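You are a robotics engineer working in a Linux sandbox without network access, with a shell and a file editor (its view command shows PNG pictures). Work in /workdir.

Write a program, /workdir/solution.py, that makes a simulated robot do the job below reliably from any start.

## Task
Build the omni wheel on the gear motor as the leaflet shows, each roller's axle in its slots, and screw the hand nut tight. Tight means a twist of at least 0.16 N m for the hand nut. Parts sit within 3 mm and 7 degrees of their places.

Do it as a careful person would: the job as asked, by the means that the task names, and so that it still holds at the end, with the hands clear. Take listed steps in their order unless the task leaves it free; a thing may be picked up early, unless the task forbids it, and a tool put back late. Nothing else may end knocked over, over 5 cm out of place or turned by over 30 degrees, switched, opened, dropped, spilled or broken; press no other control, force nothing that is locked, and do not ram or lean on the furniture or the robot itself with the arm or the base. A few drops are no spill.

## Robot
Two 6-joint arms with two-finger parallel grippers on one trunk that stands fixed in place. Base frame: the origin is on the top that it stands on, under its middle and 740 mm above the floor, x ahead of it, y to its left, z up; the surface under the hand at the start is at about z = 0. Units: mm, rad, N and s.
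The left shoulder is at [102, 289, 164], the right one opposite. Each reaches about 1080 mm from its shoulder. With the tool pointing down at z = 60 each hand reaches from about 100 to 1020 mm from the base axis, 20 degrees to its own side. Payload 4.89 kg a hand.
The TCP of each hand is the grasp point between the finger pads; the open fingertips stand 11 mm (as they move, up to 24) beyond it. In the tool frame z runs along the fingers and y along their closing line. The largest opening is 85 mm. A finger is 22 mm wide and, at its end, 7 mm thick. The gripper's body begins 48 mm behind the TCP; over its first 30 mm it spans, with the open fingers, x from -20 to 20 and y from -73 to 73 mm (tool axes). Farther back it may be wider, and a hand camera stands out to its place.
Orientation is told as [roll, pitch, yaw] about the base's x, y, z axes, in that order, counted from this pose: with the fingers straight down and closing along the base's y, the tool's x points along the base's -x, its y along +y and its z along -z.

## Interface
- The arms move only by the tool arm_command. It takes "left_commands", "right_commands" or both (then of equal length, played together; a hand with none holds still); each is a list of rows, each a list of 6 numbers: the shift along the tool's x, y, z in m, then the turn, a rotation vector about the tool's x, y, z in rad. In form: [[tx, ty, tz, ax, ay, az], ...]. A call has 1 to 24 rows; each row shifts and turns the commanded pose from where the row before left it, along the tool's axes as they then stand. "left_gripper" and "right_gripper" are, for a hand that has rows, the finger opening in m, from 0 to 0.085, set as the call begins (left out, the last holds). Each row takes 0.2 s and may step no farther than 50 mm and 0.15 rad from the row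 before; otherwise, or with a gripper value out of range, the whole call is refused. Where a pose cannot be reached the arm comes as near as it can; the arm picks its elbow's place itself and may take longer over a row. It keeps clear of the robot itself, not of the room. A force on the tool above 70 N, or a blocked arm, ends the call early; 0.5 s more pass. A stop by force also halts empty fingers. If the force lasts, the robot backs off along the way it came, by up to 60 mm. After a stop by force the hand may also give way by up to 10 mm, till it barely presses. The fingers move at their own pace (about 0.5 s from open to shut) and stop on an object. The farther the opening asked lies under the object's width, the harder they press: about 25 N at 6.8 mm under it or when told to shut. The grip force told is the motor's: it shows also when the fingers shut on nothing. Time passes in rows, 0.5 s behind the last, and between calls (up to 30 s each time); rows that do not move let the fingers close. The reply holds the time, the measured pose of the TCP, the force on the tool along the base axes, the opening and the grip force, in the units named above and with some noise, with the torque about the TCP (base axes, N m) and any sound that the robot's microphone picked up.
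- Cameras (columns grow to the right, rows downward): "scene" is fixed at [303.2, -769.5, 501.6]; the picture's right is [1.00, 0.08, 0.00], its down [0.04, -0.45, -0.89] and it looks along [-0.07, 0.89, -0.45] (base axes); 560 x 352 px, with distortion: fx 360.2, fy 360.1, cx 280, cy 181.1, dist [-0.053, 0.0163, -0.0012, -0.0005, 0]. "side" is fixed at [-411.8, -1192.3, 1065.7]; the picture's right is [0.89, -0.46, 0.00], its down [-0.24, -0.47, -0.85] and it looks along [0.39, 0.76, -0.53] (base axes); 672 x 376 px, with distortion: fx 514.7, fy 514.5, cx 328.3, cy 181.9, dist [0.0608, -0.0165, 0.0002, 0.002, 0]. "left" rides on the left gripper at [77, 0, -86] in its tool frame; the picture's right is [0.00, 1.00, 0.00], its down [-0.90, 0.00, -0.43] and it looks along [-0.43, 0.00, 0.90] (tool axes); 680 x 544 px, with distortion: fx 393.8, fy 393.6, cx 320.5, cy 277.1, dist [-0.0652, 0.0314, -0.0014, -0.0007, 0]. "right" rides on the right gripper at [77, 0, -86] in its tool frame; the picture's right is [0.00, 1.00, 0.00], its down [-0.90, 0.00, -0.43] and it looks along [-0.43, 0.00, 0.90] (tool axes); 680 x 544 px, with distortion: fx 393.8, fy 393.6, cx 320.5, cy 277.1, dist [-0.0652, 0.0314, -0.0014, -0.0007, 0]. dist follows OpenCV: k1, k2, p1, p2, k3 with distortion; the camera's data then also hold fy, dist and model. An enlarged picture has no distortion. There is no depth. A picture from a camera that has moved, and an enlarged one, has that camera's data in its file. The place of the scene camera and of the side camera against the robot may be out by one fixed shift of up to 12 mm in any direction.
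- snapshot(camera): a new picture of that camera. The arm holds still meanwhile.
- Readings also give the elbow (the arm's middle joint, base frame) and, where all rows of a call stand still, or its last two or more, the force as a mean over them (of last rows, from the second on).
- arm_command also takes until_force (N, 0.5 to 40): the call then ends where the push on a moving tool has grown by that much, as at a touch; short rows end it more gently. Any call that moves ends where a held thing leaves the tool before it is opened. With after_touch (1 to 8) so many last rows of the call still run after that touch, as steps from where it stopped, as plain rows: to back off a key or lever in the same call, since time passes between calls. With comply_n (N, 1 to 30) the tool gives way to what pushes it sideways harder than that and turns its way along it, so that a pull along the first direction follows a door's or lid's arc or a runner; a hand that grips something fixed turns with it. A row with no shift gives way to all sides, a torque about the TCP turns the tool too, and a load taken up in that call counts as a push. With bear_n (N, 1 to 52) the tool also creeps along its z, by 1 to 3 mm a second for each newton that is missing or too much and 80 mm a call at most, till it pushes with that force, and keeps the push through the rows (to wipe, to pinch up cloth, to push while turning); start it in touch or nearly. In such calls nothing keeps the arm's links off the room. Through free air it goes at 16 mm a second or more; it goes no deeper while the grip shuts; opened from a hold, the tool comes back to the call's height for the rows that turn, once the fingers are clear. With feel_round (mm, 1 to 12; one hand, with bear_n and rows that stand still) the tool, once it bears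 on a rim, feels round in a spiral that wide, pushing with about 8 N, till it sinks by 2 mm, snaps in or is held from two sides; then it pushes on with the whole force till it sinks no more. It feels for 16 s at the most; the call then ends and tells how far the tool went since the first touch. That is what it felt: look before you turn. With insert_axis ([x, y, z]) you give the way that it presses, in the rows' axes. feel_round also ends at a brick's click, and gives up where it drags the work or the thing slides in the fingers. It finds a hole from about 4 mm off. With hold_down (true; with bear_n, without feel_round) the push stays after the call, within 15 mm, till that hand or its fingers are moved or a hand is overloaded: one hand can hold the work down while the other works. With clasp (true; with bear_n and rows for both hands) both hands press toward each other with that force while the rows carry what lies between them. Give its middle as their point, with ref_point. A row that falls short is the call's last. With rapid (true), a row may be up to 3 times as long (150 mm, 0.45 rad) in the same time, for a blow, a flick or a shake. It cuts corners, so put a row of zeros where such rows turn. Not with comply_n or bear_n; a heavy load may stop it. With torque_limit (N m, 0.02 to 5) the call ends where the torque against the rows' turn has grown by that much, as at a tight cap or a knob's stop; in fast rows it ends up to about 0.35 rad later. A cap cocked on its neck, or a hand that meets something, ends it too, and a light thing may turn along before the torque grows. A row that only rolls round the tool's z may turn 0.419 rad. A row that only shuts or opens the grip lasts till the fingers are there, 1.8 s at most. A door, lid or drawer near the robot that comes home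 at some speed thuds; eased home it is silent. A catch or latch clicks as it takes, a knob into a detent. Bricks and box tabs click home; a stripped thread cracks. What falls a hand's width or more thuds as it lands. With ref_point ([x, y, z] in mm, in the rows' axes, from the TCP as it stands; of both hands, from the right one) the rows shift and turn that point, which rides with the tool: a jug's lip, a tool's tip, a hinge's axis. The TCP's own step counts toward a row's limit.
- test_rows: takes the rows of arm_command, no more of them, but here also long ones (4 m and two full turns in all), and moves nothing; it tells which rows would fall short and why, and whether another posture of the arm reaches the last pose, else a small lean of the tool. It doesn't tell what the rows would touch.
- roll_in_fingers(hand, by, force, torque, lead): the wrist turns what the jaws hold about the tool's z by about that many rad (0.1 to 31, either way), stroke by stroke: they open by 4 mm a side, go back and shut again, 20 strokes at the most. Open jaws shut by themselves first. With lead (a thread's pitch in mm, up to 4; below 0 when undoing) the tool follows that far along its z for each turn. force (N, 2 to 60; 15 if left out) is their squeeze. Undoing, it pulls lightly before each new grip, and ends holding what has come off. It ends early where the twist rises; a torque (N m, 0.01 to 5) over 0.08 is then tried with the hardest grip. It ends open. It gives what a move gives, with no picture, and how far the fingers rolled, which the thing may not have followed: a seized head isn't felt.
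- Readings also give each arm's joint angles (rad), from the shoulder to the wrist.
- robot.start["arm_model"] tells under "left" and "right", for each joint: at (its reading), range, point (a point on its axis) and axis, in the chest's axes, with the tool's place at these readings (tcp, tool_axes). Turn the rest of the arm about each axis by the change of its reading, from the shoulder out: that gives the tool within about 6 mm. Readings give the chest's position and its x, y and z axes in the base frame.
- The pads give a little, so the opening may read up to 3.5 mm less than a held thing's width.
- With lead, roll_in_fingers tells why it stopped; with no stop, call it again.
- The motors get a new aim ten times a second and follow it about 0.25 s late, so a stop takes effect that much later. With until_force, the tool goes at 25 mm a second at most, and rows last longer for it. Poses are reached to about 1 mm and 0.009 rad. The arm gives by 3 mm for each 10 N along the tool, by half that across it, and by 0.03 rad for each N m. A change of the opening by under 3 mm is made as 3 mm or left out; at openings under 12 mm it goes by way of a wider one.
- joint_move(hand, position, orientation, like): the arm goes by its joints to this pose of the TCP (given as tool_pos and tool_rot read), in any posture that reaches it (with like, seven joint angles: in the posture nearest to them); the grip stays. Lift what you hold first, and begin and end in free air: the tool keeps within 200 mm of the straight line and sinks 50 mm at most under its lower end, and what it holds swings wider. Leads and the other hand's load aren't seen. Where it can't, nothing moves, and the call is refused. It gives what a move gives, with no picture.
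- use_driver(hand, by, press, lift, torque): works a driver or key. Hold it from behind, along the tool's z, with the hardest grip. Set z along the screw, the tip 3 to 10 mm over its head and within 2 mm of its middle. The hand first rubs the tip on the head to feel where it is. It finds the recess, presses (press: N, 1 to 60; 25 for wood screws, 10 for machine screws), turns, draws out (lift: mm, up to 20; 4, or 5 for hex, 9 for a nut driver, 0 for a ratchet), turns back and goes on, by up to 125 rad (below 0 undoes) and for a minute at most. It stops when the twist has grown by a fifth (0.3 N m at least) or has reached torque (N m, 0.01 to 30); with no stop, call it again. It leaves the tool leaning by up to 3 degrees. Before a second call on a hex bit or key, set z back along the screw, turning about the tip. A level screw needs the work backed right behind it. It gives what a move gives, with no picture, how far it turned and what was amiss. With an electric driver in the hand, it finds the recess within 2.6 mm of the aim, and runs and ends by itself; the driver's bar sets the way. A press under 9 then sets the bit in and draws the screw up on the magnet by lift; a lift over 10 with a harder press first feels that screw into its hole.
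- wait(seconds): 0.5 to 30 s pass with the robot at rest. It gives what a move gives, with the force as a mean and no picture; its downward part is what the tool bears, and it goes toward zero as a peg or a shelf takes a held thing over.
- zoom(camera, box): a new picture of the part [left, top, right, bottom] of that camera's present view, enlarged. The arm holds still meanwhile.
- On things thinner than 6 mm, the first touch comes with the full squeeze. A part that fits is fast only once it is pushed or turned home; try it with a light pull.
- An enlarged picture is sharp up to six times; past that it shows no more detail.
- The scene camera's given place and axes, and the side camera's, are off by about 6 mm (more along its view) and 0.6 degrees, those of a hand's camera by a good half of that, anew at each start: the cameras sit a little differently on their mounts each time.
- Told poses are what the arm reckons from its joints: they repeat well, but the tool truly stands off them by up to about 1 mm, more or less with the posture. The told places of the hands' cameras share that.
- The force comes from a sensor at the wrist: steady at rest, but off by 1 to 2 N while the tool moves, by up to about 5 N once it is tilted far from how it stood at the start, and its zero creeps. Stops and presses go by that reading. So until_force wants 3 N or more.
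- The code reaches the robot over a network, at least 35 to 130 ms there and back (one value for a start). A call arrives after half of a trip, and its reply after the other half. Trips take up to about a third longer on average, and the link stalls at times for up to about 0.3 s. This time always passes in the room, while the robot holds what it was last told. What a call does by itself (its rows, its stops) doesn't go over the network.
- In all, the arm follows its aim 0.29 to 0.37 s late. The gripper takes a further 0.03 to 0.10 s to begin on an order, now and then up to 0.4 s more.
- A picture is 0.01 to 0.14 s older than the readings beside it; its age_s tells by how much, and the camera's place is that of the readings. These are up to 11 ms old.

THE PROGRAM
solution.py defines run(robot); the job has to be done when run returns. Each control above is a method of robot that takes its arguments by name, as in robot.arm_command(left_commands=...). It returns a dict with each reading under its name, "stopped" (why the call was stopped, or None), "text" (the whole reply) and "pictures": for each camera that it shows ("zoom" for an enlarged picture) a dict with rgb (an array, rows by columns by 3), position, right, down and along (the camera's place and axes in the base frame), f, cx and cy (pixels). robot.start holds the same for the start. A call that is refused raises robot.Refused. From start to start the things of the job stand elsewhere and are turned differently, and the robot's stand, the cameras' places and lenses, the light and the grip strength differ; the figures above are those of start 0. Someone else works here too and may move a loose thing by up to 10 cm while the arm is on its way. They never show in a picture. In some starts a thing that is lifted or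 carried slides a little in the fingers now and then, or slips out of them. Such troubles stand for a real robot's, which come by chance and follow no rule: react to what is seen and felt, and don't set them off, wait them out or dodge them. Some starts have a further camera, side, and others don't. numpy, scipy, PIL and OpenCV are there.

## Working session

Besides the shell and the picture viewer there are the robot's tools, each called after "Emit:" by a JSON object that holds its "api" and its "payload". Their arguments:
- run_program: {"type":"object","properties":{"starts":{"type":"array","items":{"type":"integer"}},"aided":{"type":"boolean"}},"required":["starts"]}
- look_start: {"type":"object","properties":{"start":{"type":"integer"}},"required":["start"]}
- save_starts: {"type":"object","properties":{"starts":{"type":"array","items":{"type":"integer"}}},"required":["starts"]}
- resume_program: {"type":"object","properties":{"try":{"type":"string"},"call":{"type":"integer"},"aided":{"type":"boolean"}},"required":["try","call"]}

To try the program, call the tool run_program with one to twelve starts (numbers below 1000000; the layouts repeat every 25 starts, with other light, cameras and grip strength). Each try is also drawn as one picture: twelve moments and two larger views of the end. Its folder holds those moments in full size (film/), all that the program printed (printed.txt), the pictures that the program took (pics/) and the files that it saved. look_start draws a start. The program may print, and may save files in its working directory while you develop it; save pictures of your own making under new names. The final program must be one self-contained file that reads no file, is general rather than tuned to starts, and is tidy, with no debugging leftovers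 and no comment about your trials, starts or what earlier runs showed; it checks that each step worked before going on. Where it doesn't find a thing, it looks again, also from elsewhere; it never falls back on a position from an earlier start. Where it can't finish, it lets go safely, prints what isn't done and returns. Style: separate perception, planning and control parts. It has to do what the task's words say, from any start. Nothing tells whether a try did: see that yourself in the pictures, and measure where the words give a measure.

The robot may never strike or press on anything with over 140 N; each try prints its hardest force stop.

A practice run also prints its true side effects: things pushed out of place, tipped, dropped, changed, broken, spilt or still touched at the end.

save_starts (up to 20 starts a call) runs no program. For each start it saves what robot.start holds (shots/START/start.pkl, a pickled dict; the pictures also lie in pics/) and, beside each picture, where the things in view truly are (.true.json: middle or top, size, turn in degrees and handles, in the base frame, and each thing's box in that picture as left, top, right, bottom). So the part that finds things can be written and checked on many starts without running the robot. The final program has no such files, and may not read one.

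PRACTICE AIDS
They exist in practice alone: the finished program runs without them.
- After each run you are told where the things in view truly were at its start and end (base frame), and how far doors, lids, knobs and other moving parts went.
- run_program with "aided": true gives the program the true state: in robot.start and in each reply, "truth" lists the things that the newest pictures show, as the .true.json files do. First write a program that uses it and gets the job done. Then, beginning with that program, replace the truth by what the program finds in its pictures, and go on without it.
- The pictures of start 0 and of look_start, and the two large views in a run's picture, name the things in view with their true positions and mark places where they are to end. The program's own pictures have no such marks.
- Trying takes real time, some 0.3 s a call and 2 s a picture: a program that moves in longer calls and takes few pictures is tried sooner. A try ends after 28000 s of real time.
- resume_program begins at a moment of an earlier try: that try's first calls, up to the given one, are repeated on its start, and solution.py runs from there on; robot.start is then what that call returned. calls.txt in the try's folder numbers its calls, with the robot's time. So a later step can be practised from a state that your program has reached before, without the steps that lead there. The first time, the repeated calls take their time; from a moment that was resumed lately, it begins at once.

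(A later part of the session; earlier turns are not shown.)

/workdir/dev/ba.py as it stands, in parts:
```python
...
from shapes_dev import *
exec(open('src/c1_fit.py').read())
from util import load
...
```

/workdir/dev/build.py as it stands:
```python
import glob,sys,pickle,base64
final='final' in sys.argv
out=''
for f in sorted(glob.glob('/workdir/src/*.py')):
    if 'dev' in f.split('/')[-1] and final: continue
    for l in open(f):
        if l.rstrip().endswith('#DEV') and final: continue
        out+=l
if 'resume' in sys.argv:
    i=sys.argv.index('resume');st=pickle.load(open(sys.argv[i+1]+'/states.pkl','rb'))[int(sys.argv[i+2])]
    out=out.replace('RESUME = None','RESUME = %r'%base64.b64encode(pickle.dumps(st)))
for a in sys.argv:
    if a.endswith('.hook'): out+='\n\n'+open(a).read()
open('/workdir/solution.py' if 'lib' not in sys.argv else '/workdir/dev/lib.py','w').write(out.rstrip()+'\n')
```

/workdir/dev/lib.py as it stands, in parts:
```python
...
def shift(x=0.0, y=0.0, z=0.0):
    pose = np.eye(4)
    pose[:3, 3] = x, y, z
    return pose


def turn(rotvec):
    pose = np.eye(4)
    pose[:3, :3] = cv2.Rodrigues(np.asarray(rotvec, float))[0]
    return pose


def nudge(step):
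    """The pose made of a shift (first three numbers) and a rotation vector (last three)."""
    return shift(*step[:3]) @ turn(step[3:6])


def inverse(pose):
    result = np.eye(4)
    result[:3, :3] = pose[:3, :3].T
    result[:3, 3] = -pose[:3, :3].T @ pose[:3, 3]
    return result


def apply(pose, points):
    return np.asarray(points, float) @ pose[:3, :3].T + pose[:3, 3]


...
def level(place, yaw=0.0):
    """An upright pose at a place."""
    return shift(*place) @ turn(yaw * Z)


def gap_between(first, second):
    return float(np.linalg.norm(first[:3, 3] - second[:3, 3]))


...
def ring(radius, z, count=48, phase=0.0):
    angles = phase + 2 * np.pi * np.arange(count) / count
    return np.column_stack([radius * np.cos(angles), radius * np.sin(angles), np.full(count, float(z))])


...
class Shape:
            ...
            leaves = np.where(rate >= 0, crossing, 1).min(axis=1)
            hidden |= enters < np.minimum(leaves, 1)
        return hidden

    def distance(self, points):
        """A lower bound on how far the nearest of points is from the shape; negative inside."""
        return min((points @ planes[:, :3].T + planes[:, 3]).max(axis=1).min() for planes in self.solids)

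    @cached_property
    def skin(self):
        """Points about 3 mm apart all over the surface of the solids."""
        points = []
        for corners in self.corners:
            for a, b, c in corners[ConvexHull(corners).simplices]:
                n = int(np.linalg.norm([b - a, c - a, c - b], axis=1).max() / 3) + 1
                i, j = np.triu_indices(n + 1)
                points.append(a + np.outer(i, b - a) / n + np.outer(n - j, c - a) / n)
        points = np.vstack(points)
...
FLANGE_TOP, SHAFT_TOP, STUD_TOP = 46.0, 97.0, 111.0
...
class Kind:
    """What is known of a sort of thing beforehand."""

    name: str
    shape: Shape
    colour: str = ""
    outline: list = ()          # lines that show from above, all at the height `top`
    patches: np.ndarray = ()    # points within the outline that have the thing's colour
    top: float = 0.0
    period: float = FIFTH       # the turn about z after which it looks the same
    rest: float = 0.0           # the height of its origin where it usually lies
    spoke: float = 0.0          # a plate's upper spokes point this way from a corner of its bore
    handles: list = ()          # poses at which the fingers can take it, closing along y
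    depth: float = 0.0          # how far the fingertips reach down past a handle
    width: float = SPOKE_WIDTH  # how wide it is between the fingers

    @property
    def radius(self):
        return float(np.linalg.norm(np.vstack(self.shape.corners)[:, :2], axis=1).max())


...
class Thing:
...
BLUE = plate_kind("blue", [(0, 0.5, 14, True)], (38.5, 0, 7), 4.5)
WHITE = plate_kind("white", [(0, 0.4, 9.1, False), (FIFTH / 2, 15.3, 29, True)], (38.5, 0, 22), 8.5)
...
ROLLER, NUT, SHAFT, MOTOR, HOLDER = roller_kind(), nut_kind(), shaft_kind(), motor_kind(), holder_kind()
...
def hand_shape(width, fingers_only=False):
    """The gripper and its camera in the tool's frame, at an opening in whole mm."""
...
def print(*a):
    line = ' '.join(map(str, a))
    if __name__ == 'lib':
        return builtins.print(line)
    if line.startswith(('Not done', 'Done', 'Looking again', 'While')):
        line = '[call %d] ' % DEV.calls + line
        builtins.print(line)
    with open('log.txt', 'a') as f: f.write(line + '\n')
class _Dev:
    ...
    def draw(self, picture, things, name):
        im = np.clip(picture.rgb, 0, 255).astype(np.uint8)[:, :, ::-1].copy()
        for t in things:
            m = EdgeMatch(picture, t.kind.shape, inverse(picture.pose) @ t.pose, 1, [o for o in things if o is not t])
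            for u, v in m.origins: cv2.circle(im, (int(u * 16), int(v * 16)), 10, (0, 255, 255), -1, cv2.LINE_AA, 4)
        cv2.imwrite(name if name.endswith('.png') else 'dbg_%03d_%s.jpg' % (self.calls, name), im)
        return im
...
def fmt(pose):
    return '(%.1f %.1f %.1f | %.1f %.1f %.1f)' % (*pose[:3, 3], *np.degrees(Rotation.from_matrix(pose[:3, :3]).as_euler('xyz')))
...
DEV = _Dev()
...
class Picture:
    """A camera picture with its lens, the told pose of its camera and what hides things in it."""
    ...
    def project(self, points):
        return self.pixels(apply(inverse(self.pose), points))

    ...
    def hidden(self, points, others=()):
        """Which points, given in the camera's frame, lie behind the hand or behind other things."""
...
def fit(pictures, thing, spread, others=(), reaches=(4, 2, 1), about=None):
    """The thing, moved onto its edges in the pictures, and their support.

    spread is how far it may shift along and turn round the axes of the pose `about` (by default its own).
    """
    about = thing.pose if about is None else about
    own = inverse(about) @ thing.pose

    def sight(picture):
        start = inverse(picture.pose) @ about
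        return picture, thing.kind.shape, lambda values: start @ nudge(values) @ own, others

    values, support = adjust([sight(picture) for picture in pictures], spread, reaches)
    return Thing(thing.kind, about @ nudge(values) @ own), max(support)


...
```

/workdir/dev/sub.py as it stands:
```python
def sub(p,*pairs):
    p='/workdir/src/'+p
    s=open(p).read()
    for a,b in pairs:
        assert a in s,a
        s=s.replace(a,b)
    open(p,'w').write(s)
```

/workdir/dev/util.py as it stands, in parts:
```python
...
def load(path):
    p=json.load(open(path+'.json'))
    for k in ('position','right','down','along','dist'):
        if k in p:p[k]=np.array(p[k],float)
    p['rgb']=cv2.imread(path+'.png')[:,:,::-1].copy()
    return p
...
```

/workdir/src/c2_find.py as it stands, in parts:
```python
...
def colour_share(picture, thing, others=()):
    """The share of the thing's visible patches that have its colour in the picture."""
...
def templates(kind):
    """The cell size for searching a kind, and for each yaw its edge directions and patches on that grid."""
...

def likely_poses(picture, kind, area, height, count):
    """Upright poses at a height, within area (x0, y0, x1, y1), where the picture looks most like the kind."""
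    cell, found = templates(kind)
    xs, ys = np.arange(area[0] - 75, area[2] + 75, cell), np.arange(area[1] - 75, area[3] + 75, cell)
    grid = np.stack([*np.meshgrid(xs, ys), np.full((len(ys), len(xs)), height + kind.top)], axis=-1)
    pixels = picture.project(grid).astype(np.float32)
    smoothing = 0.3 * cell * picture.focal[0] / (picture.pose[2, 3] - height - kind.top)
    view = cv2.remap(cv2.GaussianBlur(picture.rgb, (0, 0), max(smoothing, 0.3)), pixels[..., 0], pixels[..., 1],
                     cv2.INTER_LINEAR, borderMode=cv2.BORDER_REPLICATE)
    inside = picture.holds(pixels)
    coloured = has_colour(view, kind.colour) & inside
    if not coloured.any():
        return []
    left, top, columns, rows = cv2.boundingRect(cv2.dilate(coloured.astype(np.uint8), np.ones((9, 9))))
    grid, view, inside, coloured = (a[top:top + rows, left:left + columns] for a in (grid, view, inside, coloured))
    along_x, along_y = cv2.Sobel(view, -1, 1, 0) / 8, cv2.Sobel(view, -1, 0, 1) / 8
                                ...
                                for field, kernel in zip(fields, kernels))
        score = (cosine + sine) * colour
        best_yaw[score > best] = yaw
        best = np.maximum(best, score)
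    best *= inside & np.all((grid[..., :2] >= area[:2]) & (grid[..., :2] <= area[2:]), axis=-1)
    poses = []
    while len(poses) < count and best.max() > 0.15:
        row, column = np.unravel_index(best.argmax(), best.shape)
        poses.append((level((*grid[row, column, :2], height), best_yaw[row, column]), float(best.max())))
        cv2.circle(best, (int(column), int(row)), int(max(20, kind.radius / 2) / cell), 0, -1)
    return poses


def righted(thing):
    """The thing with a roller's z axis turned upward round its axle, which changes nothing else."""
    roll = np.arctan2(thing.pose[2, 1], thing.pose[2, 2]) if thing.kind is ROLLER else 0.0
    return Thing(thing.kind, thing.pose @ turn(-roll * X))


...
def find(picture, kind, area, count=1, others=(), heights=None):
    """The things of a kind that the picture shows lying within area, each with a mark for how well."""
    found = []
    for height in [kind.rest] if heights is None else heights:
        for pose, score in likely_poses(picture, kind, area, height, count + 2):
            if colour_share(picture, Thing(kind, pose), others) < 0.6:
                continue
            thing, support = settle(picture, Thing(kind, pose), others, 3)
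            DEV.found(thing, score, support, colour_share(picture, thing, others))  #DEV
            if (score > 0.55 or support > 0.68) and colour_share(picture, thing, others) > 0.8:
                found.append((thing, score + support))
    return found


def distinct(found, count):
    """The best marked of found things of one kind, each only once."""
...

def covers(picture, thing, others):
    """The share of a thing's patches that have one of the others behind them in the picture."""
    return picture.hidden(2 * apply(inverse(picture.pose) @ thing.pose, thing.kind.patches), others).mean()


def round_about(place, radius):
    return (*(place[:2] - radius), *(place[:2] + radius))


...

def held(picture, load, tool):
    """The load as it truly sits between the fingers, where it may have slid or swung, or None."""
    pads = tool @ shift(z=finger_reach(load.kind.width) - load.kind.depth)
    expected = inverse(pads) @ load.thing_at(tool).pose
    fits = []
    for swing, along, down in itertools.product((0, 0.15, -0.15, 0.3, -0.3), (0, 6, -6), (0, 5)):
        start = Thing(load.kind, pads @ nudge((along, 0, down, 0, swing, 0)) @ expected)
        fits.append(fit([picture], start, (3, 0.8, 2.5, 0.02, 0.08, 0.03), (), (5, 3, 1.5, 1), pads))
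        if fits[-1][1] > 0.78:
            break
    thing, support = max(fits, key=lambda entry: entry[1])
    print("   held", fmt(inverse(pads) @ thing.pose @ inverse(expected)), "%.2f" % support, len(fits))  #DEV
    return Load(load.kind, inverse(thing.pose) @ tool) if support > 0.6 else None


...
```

View /workdir/v/m.png

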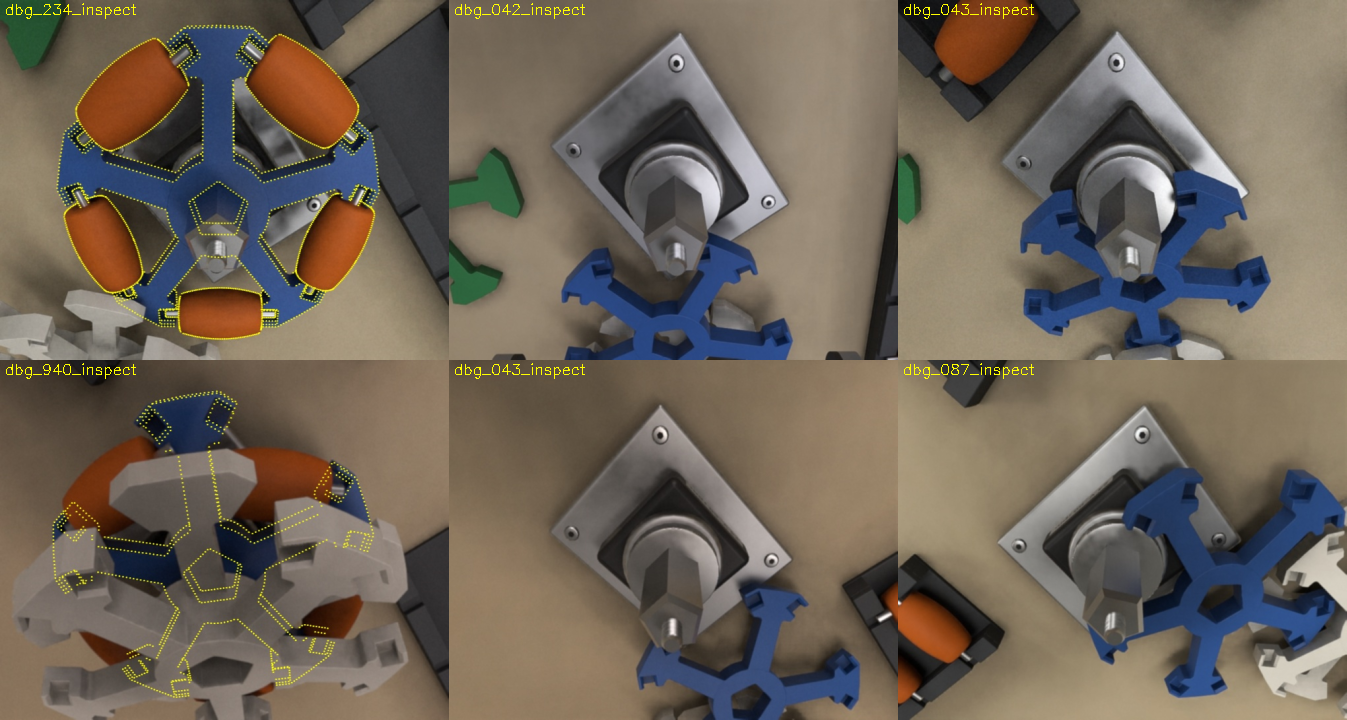

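```bash
cd /workdir; cat > /tmp/e4.py <<'E'
import sys; sys.path.insert(0,'/workdir/dev')
from sub import sub
sub('c1_fit.py',
('''    """The thing, moved onto its edges in the pictures, and their support.''','''    """The thing, moved onto its edges in the pictures, and their mean support.'''),
('''nudge(values) @ own), max(support)''','''nudge(values) @ own), float(np.mean(support))'''))
sub('c2_find.py',
('''def likely_poses(picture, kind, area, height, count):
    """Upright poses at a height, within area (x0, y0, x1, y1), where the picture looks most like the kind."""
    cell, found = templates(kind)
    xs, ys = np.arange(area[0] - 75, area[2] + 75, cell), np.arange(area[1] - 75, area[3] + 75, cell)
    grid = np.stack([*np.meshgrid(xs, ys), np.full((len(ys), len(xs)), height + kind.top)], axis=-1)
    pixels = picture.project(grid).astype(np.float32)
    smoothing = 0.3 * cell * picture.focal[0] / (picture.pose[2, 3] - height - kind.top)
''','''def likely_poses(picture, kind, area, frame, count):
    """Poses on a frame's xy plane, within area (x0, y0, x1, y1), that look most like the kind, with their scores."""
    cell, found = templates(kind)
    xs, ys = (np.arange(area[k] - kind.radius, area[k + 2] + kind.radius, cell) for k in (0, 1))
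    grid = np.stack([*np.meshgrid(xs, ys), np.full((len(ys), len(xs)), kind.top)], axis=-1)
    pixels = picture.project(apply(frame, grid)).astype(np.float32)
    smoothing = 0.3 * cell * picture.focal[0] / max((inverse(frame) @ picture.pose)[2, 3] - kind.top, 50)
'''),
('''        poses.append((level((*grid[row, column, :2], height), best_yaw[row, column]), float(best.max())))''',
 '''        poses.append((frame @ level((*grid[row, column, :2], 0), best_yaw[row, column]), float(best.max())))'''),
('''likely_poses(picture, kind, area, height, count + 2)''','''likely_poses(picture, kind, area, shift(z=height), count + 2)'''),
('''def covers(picture, thing, others):
    """The share of a thing's patches that have one of the others behind them in the picture."""
    return picture.hidden(2 * apply(inverse(picture.pose) @ thing.pose, thing.kind.patches), others).mean()


''',''),
('''def held(picture, load, tool):''','''def slanted_frames(kind, place, spread):
    """Frames through all the ways in which a thing may lie, level or aslant, within spread of a place."""
    step = min(20 / kind.radius, 0.6)
    for tilt in np.arange(0, 0.9, step):
        offsets = np.arange(-spread * np.sin(tilt), STUD_TOP + spread * np.sin(tilt) / 2, 70 * step)
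        for lean, offset in itertools.product(ring(tilt, 0, max(round(5 * np.sin(tilt) / step), 1)), offsets):
            yield shift(*place[:2]) @ turn(lean) @ shift(z=offset)


def fallen(pictures, kind, place, count, others, spread=120):
    """The things of a kind that pictures from several sides show near a place, however they have come to lie."""
    guesses = [(Thing(kind, pose), score, picture)
               for picture in pictures[:1] for frame in slanted_frames(kind, place, spread)
               for pose, score in likely_poses(picture, kind, round_about(np.zeros(2), spread), frame, count + 1)
               if -10 < apply(pose, kind.shape.skin[::9])[:, 2].min() < STUD_TOP]
    found, tried = [], []
    for guess, score, picture in sorted(guesses, key=lambda entry: -entry[1]):
        if (len(tried) >= 8 + 4 * count or sum(gap_between(guess.pose, other.pose) < 30 for other in tried) > 3
                or colour_share(picture, guess, others) < 0.6):
            continue
        tried.append(guess)
        thing, _ = fit([picture], guess, (4, 4, 10, 0.15, 0.15, 0.1), others, (6, 4, 2.5))
        thing, support = fit(pictures, thing, (6, 6, 10, 0.15, 0.15, 0.1), others, (10, 7, 4, 2.5, 1.5, 1))
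        print("   guess", fmt(guess.pose), "%.2f" % score, fmt(thing.pose), "%.2f" % support, [round(colour_share(p, thing, others), 2) for p in pictures])  #DEV
        if support > 0.6 and np.mean([colour_share(each, thing, others) for each in pictures]) > 0.7:
            found.append((righted(thing), support))
    return distinct(found, count)


def held(picture, load, tool):'''))
sub('b_models.py',('''    @property
    def radius(self):''','''    @cached_property
    def radius(self):'''))
E
python3 /tmp/e4.py; python3 dev/build.py lib; cat > dev/t_fall.py <<'E'
import sys,glob,time,re;sys.path.insert(0,'/workdir/dev')
from lib import *
from util import load
MOUNT=np.eye(4);MOUNT[:3,:3]=np.column_stack([[0,1,0],[-.9024,0,-.431],[-.431,0,.9024]]);MOUNT[:3,3]=77,0,-86
def parse(s):
    v=[float(x) for x in re.findall(r'-?[\d.]+',s)];P=shift(*v[:3]);P[:3,:3]=Rotation.from_euler('xyz',v[3:6],degrees=True).as_matrix();return P
for n,kind,place in [(20,BLUE,(318,150)),(21,BLUE,(297,37)),(24,BLUE,(296,64)),(19,BLUE,(305,105)),(12,WHITE,(292,97))]:
    d=f'runs/022_start{n}';L=open(d+'/log.txt').read().split('\n')
    c=[l for l in L if l.startswith('calibrated (')][-1];g=re.findall(r'\([^()]*\)',c)
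    corr=parse(g[0]);others=[Thing(MOTOR,parse(g[1])),Thing(SHAFT,parse(g[2]))]
    fs=sorted(glob.glob(d+'/pics/*_right.json'))[-10:]
    ps=[Picture(load(f[:-5]),corr) for f in fs]
    for p in ps: p.screens=[(hand_shape(85,True),p.told@inverse(MOUNT))]
    def central(p):
        uv=p.project(np.array([[*place,30.]]))[0];return np.linalg.norm(uv-[330,200])
    ps=sorted(ps,key=central)[:3]
    t0=time.time();print(n,[int(central(p)) for p in ps],len(list(slanted_frames(kind,np.array(place),120))))
    T=fallen(ps,kind,np.array(place,float),1,others);print('->',[fmt(t.pose) for t in T],'%.1fs'%(time.time()-t0))
    DEV.draw(ps[0],T,f'v/f{n}.png')
E
python3 dev/t_fall.py
```

```text
20 [127, 128, 158] 330
   guess (326.7 149.5 18.9 | 0.0 0.0 62.4) 0.56 (326.9 151.6 32.2 | 1.6 2.7 63.9) 0.57 [1.0, 0.0, 1.0]
   guess (324.6 148.8 24.8 | 2.3 15.3 62.7) 0.55 (326.9 151.6 32.2 | 1.6 2.7 63.9) 0.58 [1.0, 0.0, 1.0]
   guess (328.7 149.1 27.6 | -13.3 8.0 66.3) 0.53 (326.9 151.6 32.2 | 1.6 2.7 63.9) 0.57 [1.0, 0.0, 1.0]
   guess (326.7 152.6 37.8 | 0.0 0.0 62.4) 0.52 (326.9 151.6 32.2 | 1.6 2.7 63.9) 0.57 [1.0, 0.0, 1.0]
   guess (330.1 157.9 49.2 | -11.8 -10.0 68.2) 0.45 (326.9 151.6 32.2 | 1.6 2.7 63.9) 0.57 [1.0, 0.0, 1.0]
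   guess (326.7 143.4 0.0 | 0.0 0.0 62.4) 0.43 (326.9 151.6 32.2 | 1.6 2.7 63.9) 0.57 [1.0, 0.0, 1.0]
   guess (325.6 151.5 62.5 | -14.0 44.8 56.6) 0.39 (324.4 150.5 56.4 | -14.7 46.4 55.2) 0.22 [0.96, 0.0, 0.64]
   guess (329.8 165.4 69.2 | 7.3 -13.7 61.5) 0.38 (328.2 164.6 67.4 | 16.9 -9.3 58.9) 0.22 [1.0, 0.0, 0.32]
   guess (331.2 162.4 69.5 | -11.8 -10.0 68.2) 0.35 (330.5 157.0 51.6 | -6.7 -6.6 64.7) 0.24 [1.0, 0.0, 0.4]
   guess (332.4 159.4 83.0 | -27.2 15.5 63.4) 0.28 (331.4 157.4 77.1 | -24.0 18.8 60.9) 0.22 [0.96, 0.0, 0.32]
   guess (332.9 169.2 89.9 | 7.3 -13.7 61.5) 0.27 (330.0 168.6 83.6 | 12.0 -7.1 60.4) 0.23 [0.96, 0.0, 0.24]
   guess (331.4 163.0 111.1 | -34.9 32.9 51.8) 0.26 (331.0 163.2 109.8 | -35.1 32.3 51.3) 0.20 [0.8, 0.0, 0.0]
-> [] 14.7s
21 [71, 161, 173] 330
   guess (300.8 17.9 29.3 | 1.0 15.5 57.7) 0.46 (301.2 20.8 22.6 | 0.2 18.7 55.3) 0.46 [0.96, 0.96, 0.95]
   guess (305.7 27.3 0.0 | 0.0 0.0 52.8) 0.42 (301.1 20.9 22.4 | -0.4 18.2 54.9) 0.44 [0.96, 0.96, 0.95]
   guess (295.0 9.6 52.3 | -0.7 31.0 52.6) 0.40 (297.3 15.0 43.1 | -1.2 23.6 54.4) 0.27 [1.0, 0.8, 0.69]
   guess (302.7 24.2 18.9 | 0.0 0.0 52.8) 0.40 (300.6 20.9 22.0 | -1.8 17.8 54.9) 0.45 [0.96, 0.96, 0.94]
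   guess (307.5 23.0 10.9 | -14.9 4.4 52.2) 0.38 (300.9 20.9 22.0 | -1.2 17.7 54.6) 0.44 [0.96, 0.96, 0.95]
   guess (290.1 4.3 78.7 | -0.7 31.0 52.6) 0.32 (292.3 7.6 69.1 | -1.9 26.8 53.3) 0.25 [0.92, 0.48, 0.4]
   guess (294.9 13.2 51.0 | -0.3 15.5 52.8) 0.31 (300.5 19.6 26.7 | 0.5 19.7 55.5) 0.42 [1.0, 0.96, 0.94]
   guess (296.5 6.1 56.9 | -19.9 24.2 48.5) 0.31 (296.1 7.8 57.1 | -14.0 28.1 49.1) 0.23 [0.96, 0.72, 0.38]
   guess (290.4 0.0 82.6 | -19.9 24.2 48.5) 0.27 (289.4 0.1 83.1 | -17.6 23.9 50.8) 0.20 [0.92, 0.36, 0.5]
   guess (285.1 1.6 95.8 | 22.8 21.6 66.8) 0.23 (285.6 2.9 91.3 | 22.0 22.2 69.0) 0.19 [0.84, 0.4, 0.36]
   guess (285.4 -3.7 106.3 | -0.7 31.0 52.6) 0.22 (286.4 -2.8 104.2 | -2.1 30.4 53.3) 0.19 [0.8, 0.4, 0.5]
   guess (287.3 -6.0 108.3 | -19.9 24.2 48.5) 0.21 (288.1 -5.8 107.0 | -23.6 24.4 49.1) 0.23 [0.8, 0.28, 0.4]
-> [] 13.4s
24 [95, 164, 181] 330
   guess (305.7 84.4 10.3 | 4.9 -14.7 -0.6) 0.57 (302.7 79.0 25.1 | 3.7 -15.0 -1.6) 0.65 [1.0, 1.0, 1.0]
   guess (304.0 76.6 28.8 | 4.9 -14.7 -0.6) 0.53 (302.7 79.0 25.1 | 3.7 -15.0 -1.6) 0.65 [1.0, 1.0, 1.0]
   guess (301.7 78.9 18.9 | 0.0 0.0 0.0) 0.49 (302.7 79.0 25.1 | 3.7 -15.0 -1.6) 0.65 [1.0, 1.0, 1.0]
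   guess (301.7 85.7 12.0 | 15.4 -1.3 4.6) 0.48 (302.7 79.0 25.1 | 3.7 -15.0 -1.6) 0.65 [1.0, 1.0, 1.0]
   guess (298.6 72.7 37.8 | 0.0 0.0 0.0) 0.47 (302.7 79.0 25.1 | 3.7 -15.0 -1.6) 0.65 [1.0, 1.0, 1.0]
   guess (303.0 72.3 43.8 | -24.4 -19.7 71.5) 0.42 (302.7 79.0 25.1 | -13.3 -8.0 71.8) 0.65 [1.0, 1.0, 1.0]
   guess (304.7 88.1 0.0 | 0.0 0.0 0.0) 0.41 (302.7 79.0 25.1 | 3.7 -14.9 -1.6) 0.65 [1.0, 1.0, 1.0]
   guess (298.4 76.8 51.6 | 43.0 -19.7 -7.8) 0.36 (299.6 78.6 39.1 | 24.1 -7.3 -0.2) 0.30 [0.92, 0.82, 0.88]
   guess (295.5 63.5 56.8 | 0.0 0.0 0.0) 0.35 (296.9 66.1 49.9 | -1.1 -7.1 -0.3) 0.24 [1.0, 0.47, 0.76]
   guess (296.9 68.5 70.7 | 43.0 -19.7 -7.8) 0.34 (297.1 70.6 63.6 | 44.2 -14.1 -5.2) 0.22 [0.92, 0.5, 0.68]
   guess (288.5 67.6 73.1 | 45.0 13.0 15.0) 0.28 (287.9 69.9 66.9 | 43.8 8.2 9.3) 0.20 [0.88, 0.47, 0.4]
   guess (286.9 59.7 83.6 | 27.2 15.5 8.6) 0.27 (288.4 62.0 79.4 | 22.6 12.8 7.4) 0.18 [0.92, 0.33, 0.36]
-> ['(302.7 79.0 25.1 | 3.7 -14.9 -1.6)'] 13.5s
19 [127, 161, 164] 330
   guess (316.8 108.7 22.9 | 11.4 10.5 29.9) 0.42 (319.6 107.4 24.6 | 2.6 12.3 29.0) 0.71 [1.0, 1.0, 1.0]
   guess (323.0 110.7 18.9 | 0.0 0.0 28.8) 0.39 (319.6 107.4 24.6 | 2.6 12.3 29.0) 0.71 [1.0, 1.0, 1.0]
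   guess (320.6 106.7 22.7 | -7.9 13.4 23.1) 0.38 (319.6 107.4 24.6 | 2.5 12.3 29.0) 0.71 [1.0, 1.0, 1.0]
   guess (315.6 100.9 42.1 | 11.4 10.5 29.9) 0.38 (319.6 107.4 24.7 | 2.6 12.3 29.0) 0.71 [1.0, 1.0, 1.0]
   guess (326.0 119.9 0.0 | 0.0 0.0 28.8) 0.38 (319.6 107.4 24.6 | 2.6 12.3 29.0) 0.71 [1.0, 1.0, 1.0]
   guess (314.7 95.9 45.7 | -7.9 13.4 23.1) 0.37 (319.6 107.4 24.6 | 2.6 12.3 29.0) 0.71 [1.0, 1.0, 1.0]
   guess (308.4 90.0 62.7 | 11.4 10.5 29.9) 0.29 (309.6 90.9 58.4 | 12.6 11.4 30.6) 0.22 [0.96, 0.38, 0.28]
   guess (308.9 85.2 68.7 | -7.9 13.4 23.1) 0.28 (310.8 89.6 58.7 | -9.8 5.2 22.2) 0.22 [0.83, 0.21, 0.28]
   guess (304.1 85.5 79.3 | 23.6 20.6 33.2) 0.25 (305.4 86.0 78.1 | 22.0 18.6 31.2) 0.19 [0.76, 0.16, 0.28]
   guess (303.1 71.4 92.4 | -7.9 13.4 23.1) 0.22 (302.9 73.5 89.5 | -11.1 9.4 23.2) 0.20 [0.83, 0.33, 0.16]
   guess (298.3 72.4 92.3 | 9.2 29.7 36.0) 0.19 (296.8 73.7 88.5 | 9.3 28.9 35.3) 0.18 [0.88, 0.43, 0.12]
   guess (299.5 69.8 101.1 | 25.2 18.6 37.8) 0.18 (297.8 70.0 99.5 | 28.2 18.2 37.4) 0.20 [0.76, 0.38, 0.12]
-> ['(319.6 107.4 24.6 | 2.6 12.3 29.0)'] 13.1s
12 [54, 58, 111] 330
   guess (419.5 189.1 19.6 | 13.6 7.4 44.1) 0.18 (421.3 193.1 16.1 | 17.3 9.8 45.8) 0.19 [0.8, 1.0, 1.0]
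   guess (418.4 177.0 26.4 | -3.0 15.2 42.8) 0.16 (419.9 180.4 23.5 | 1.2 12.6 42.8) 0.20 [0.75, 1.0, 1.0]
-> [] 17.9s
```

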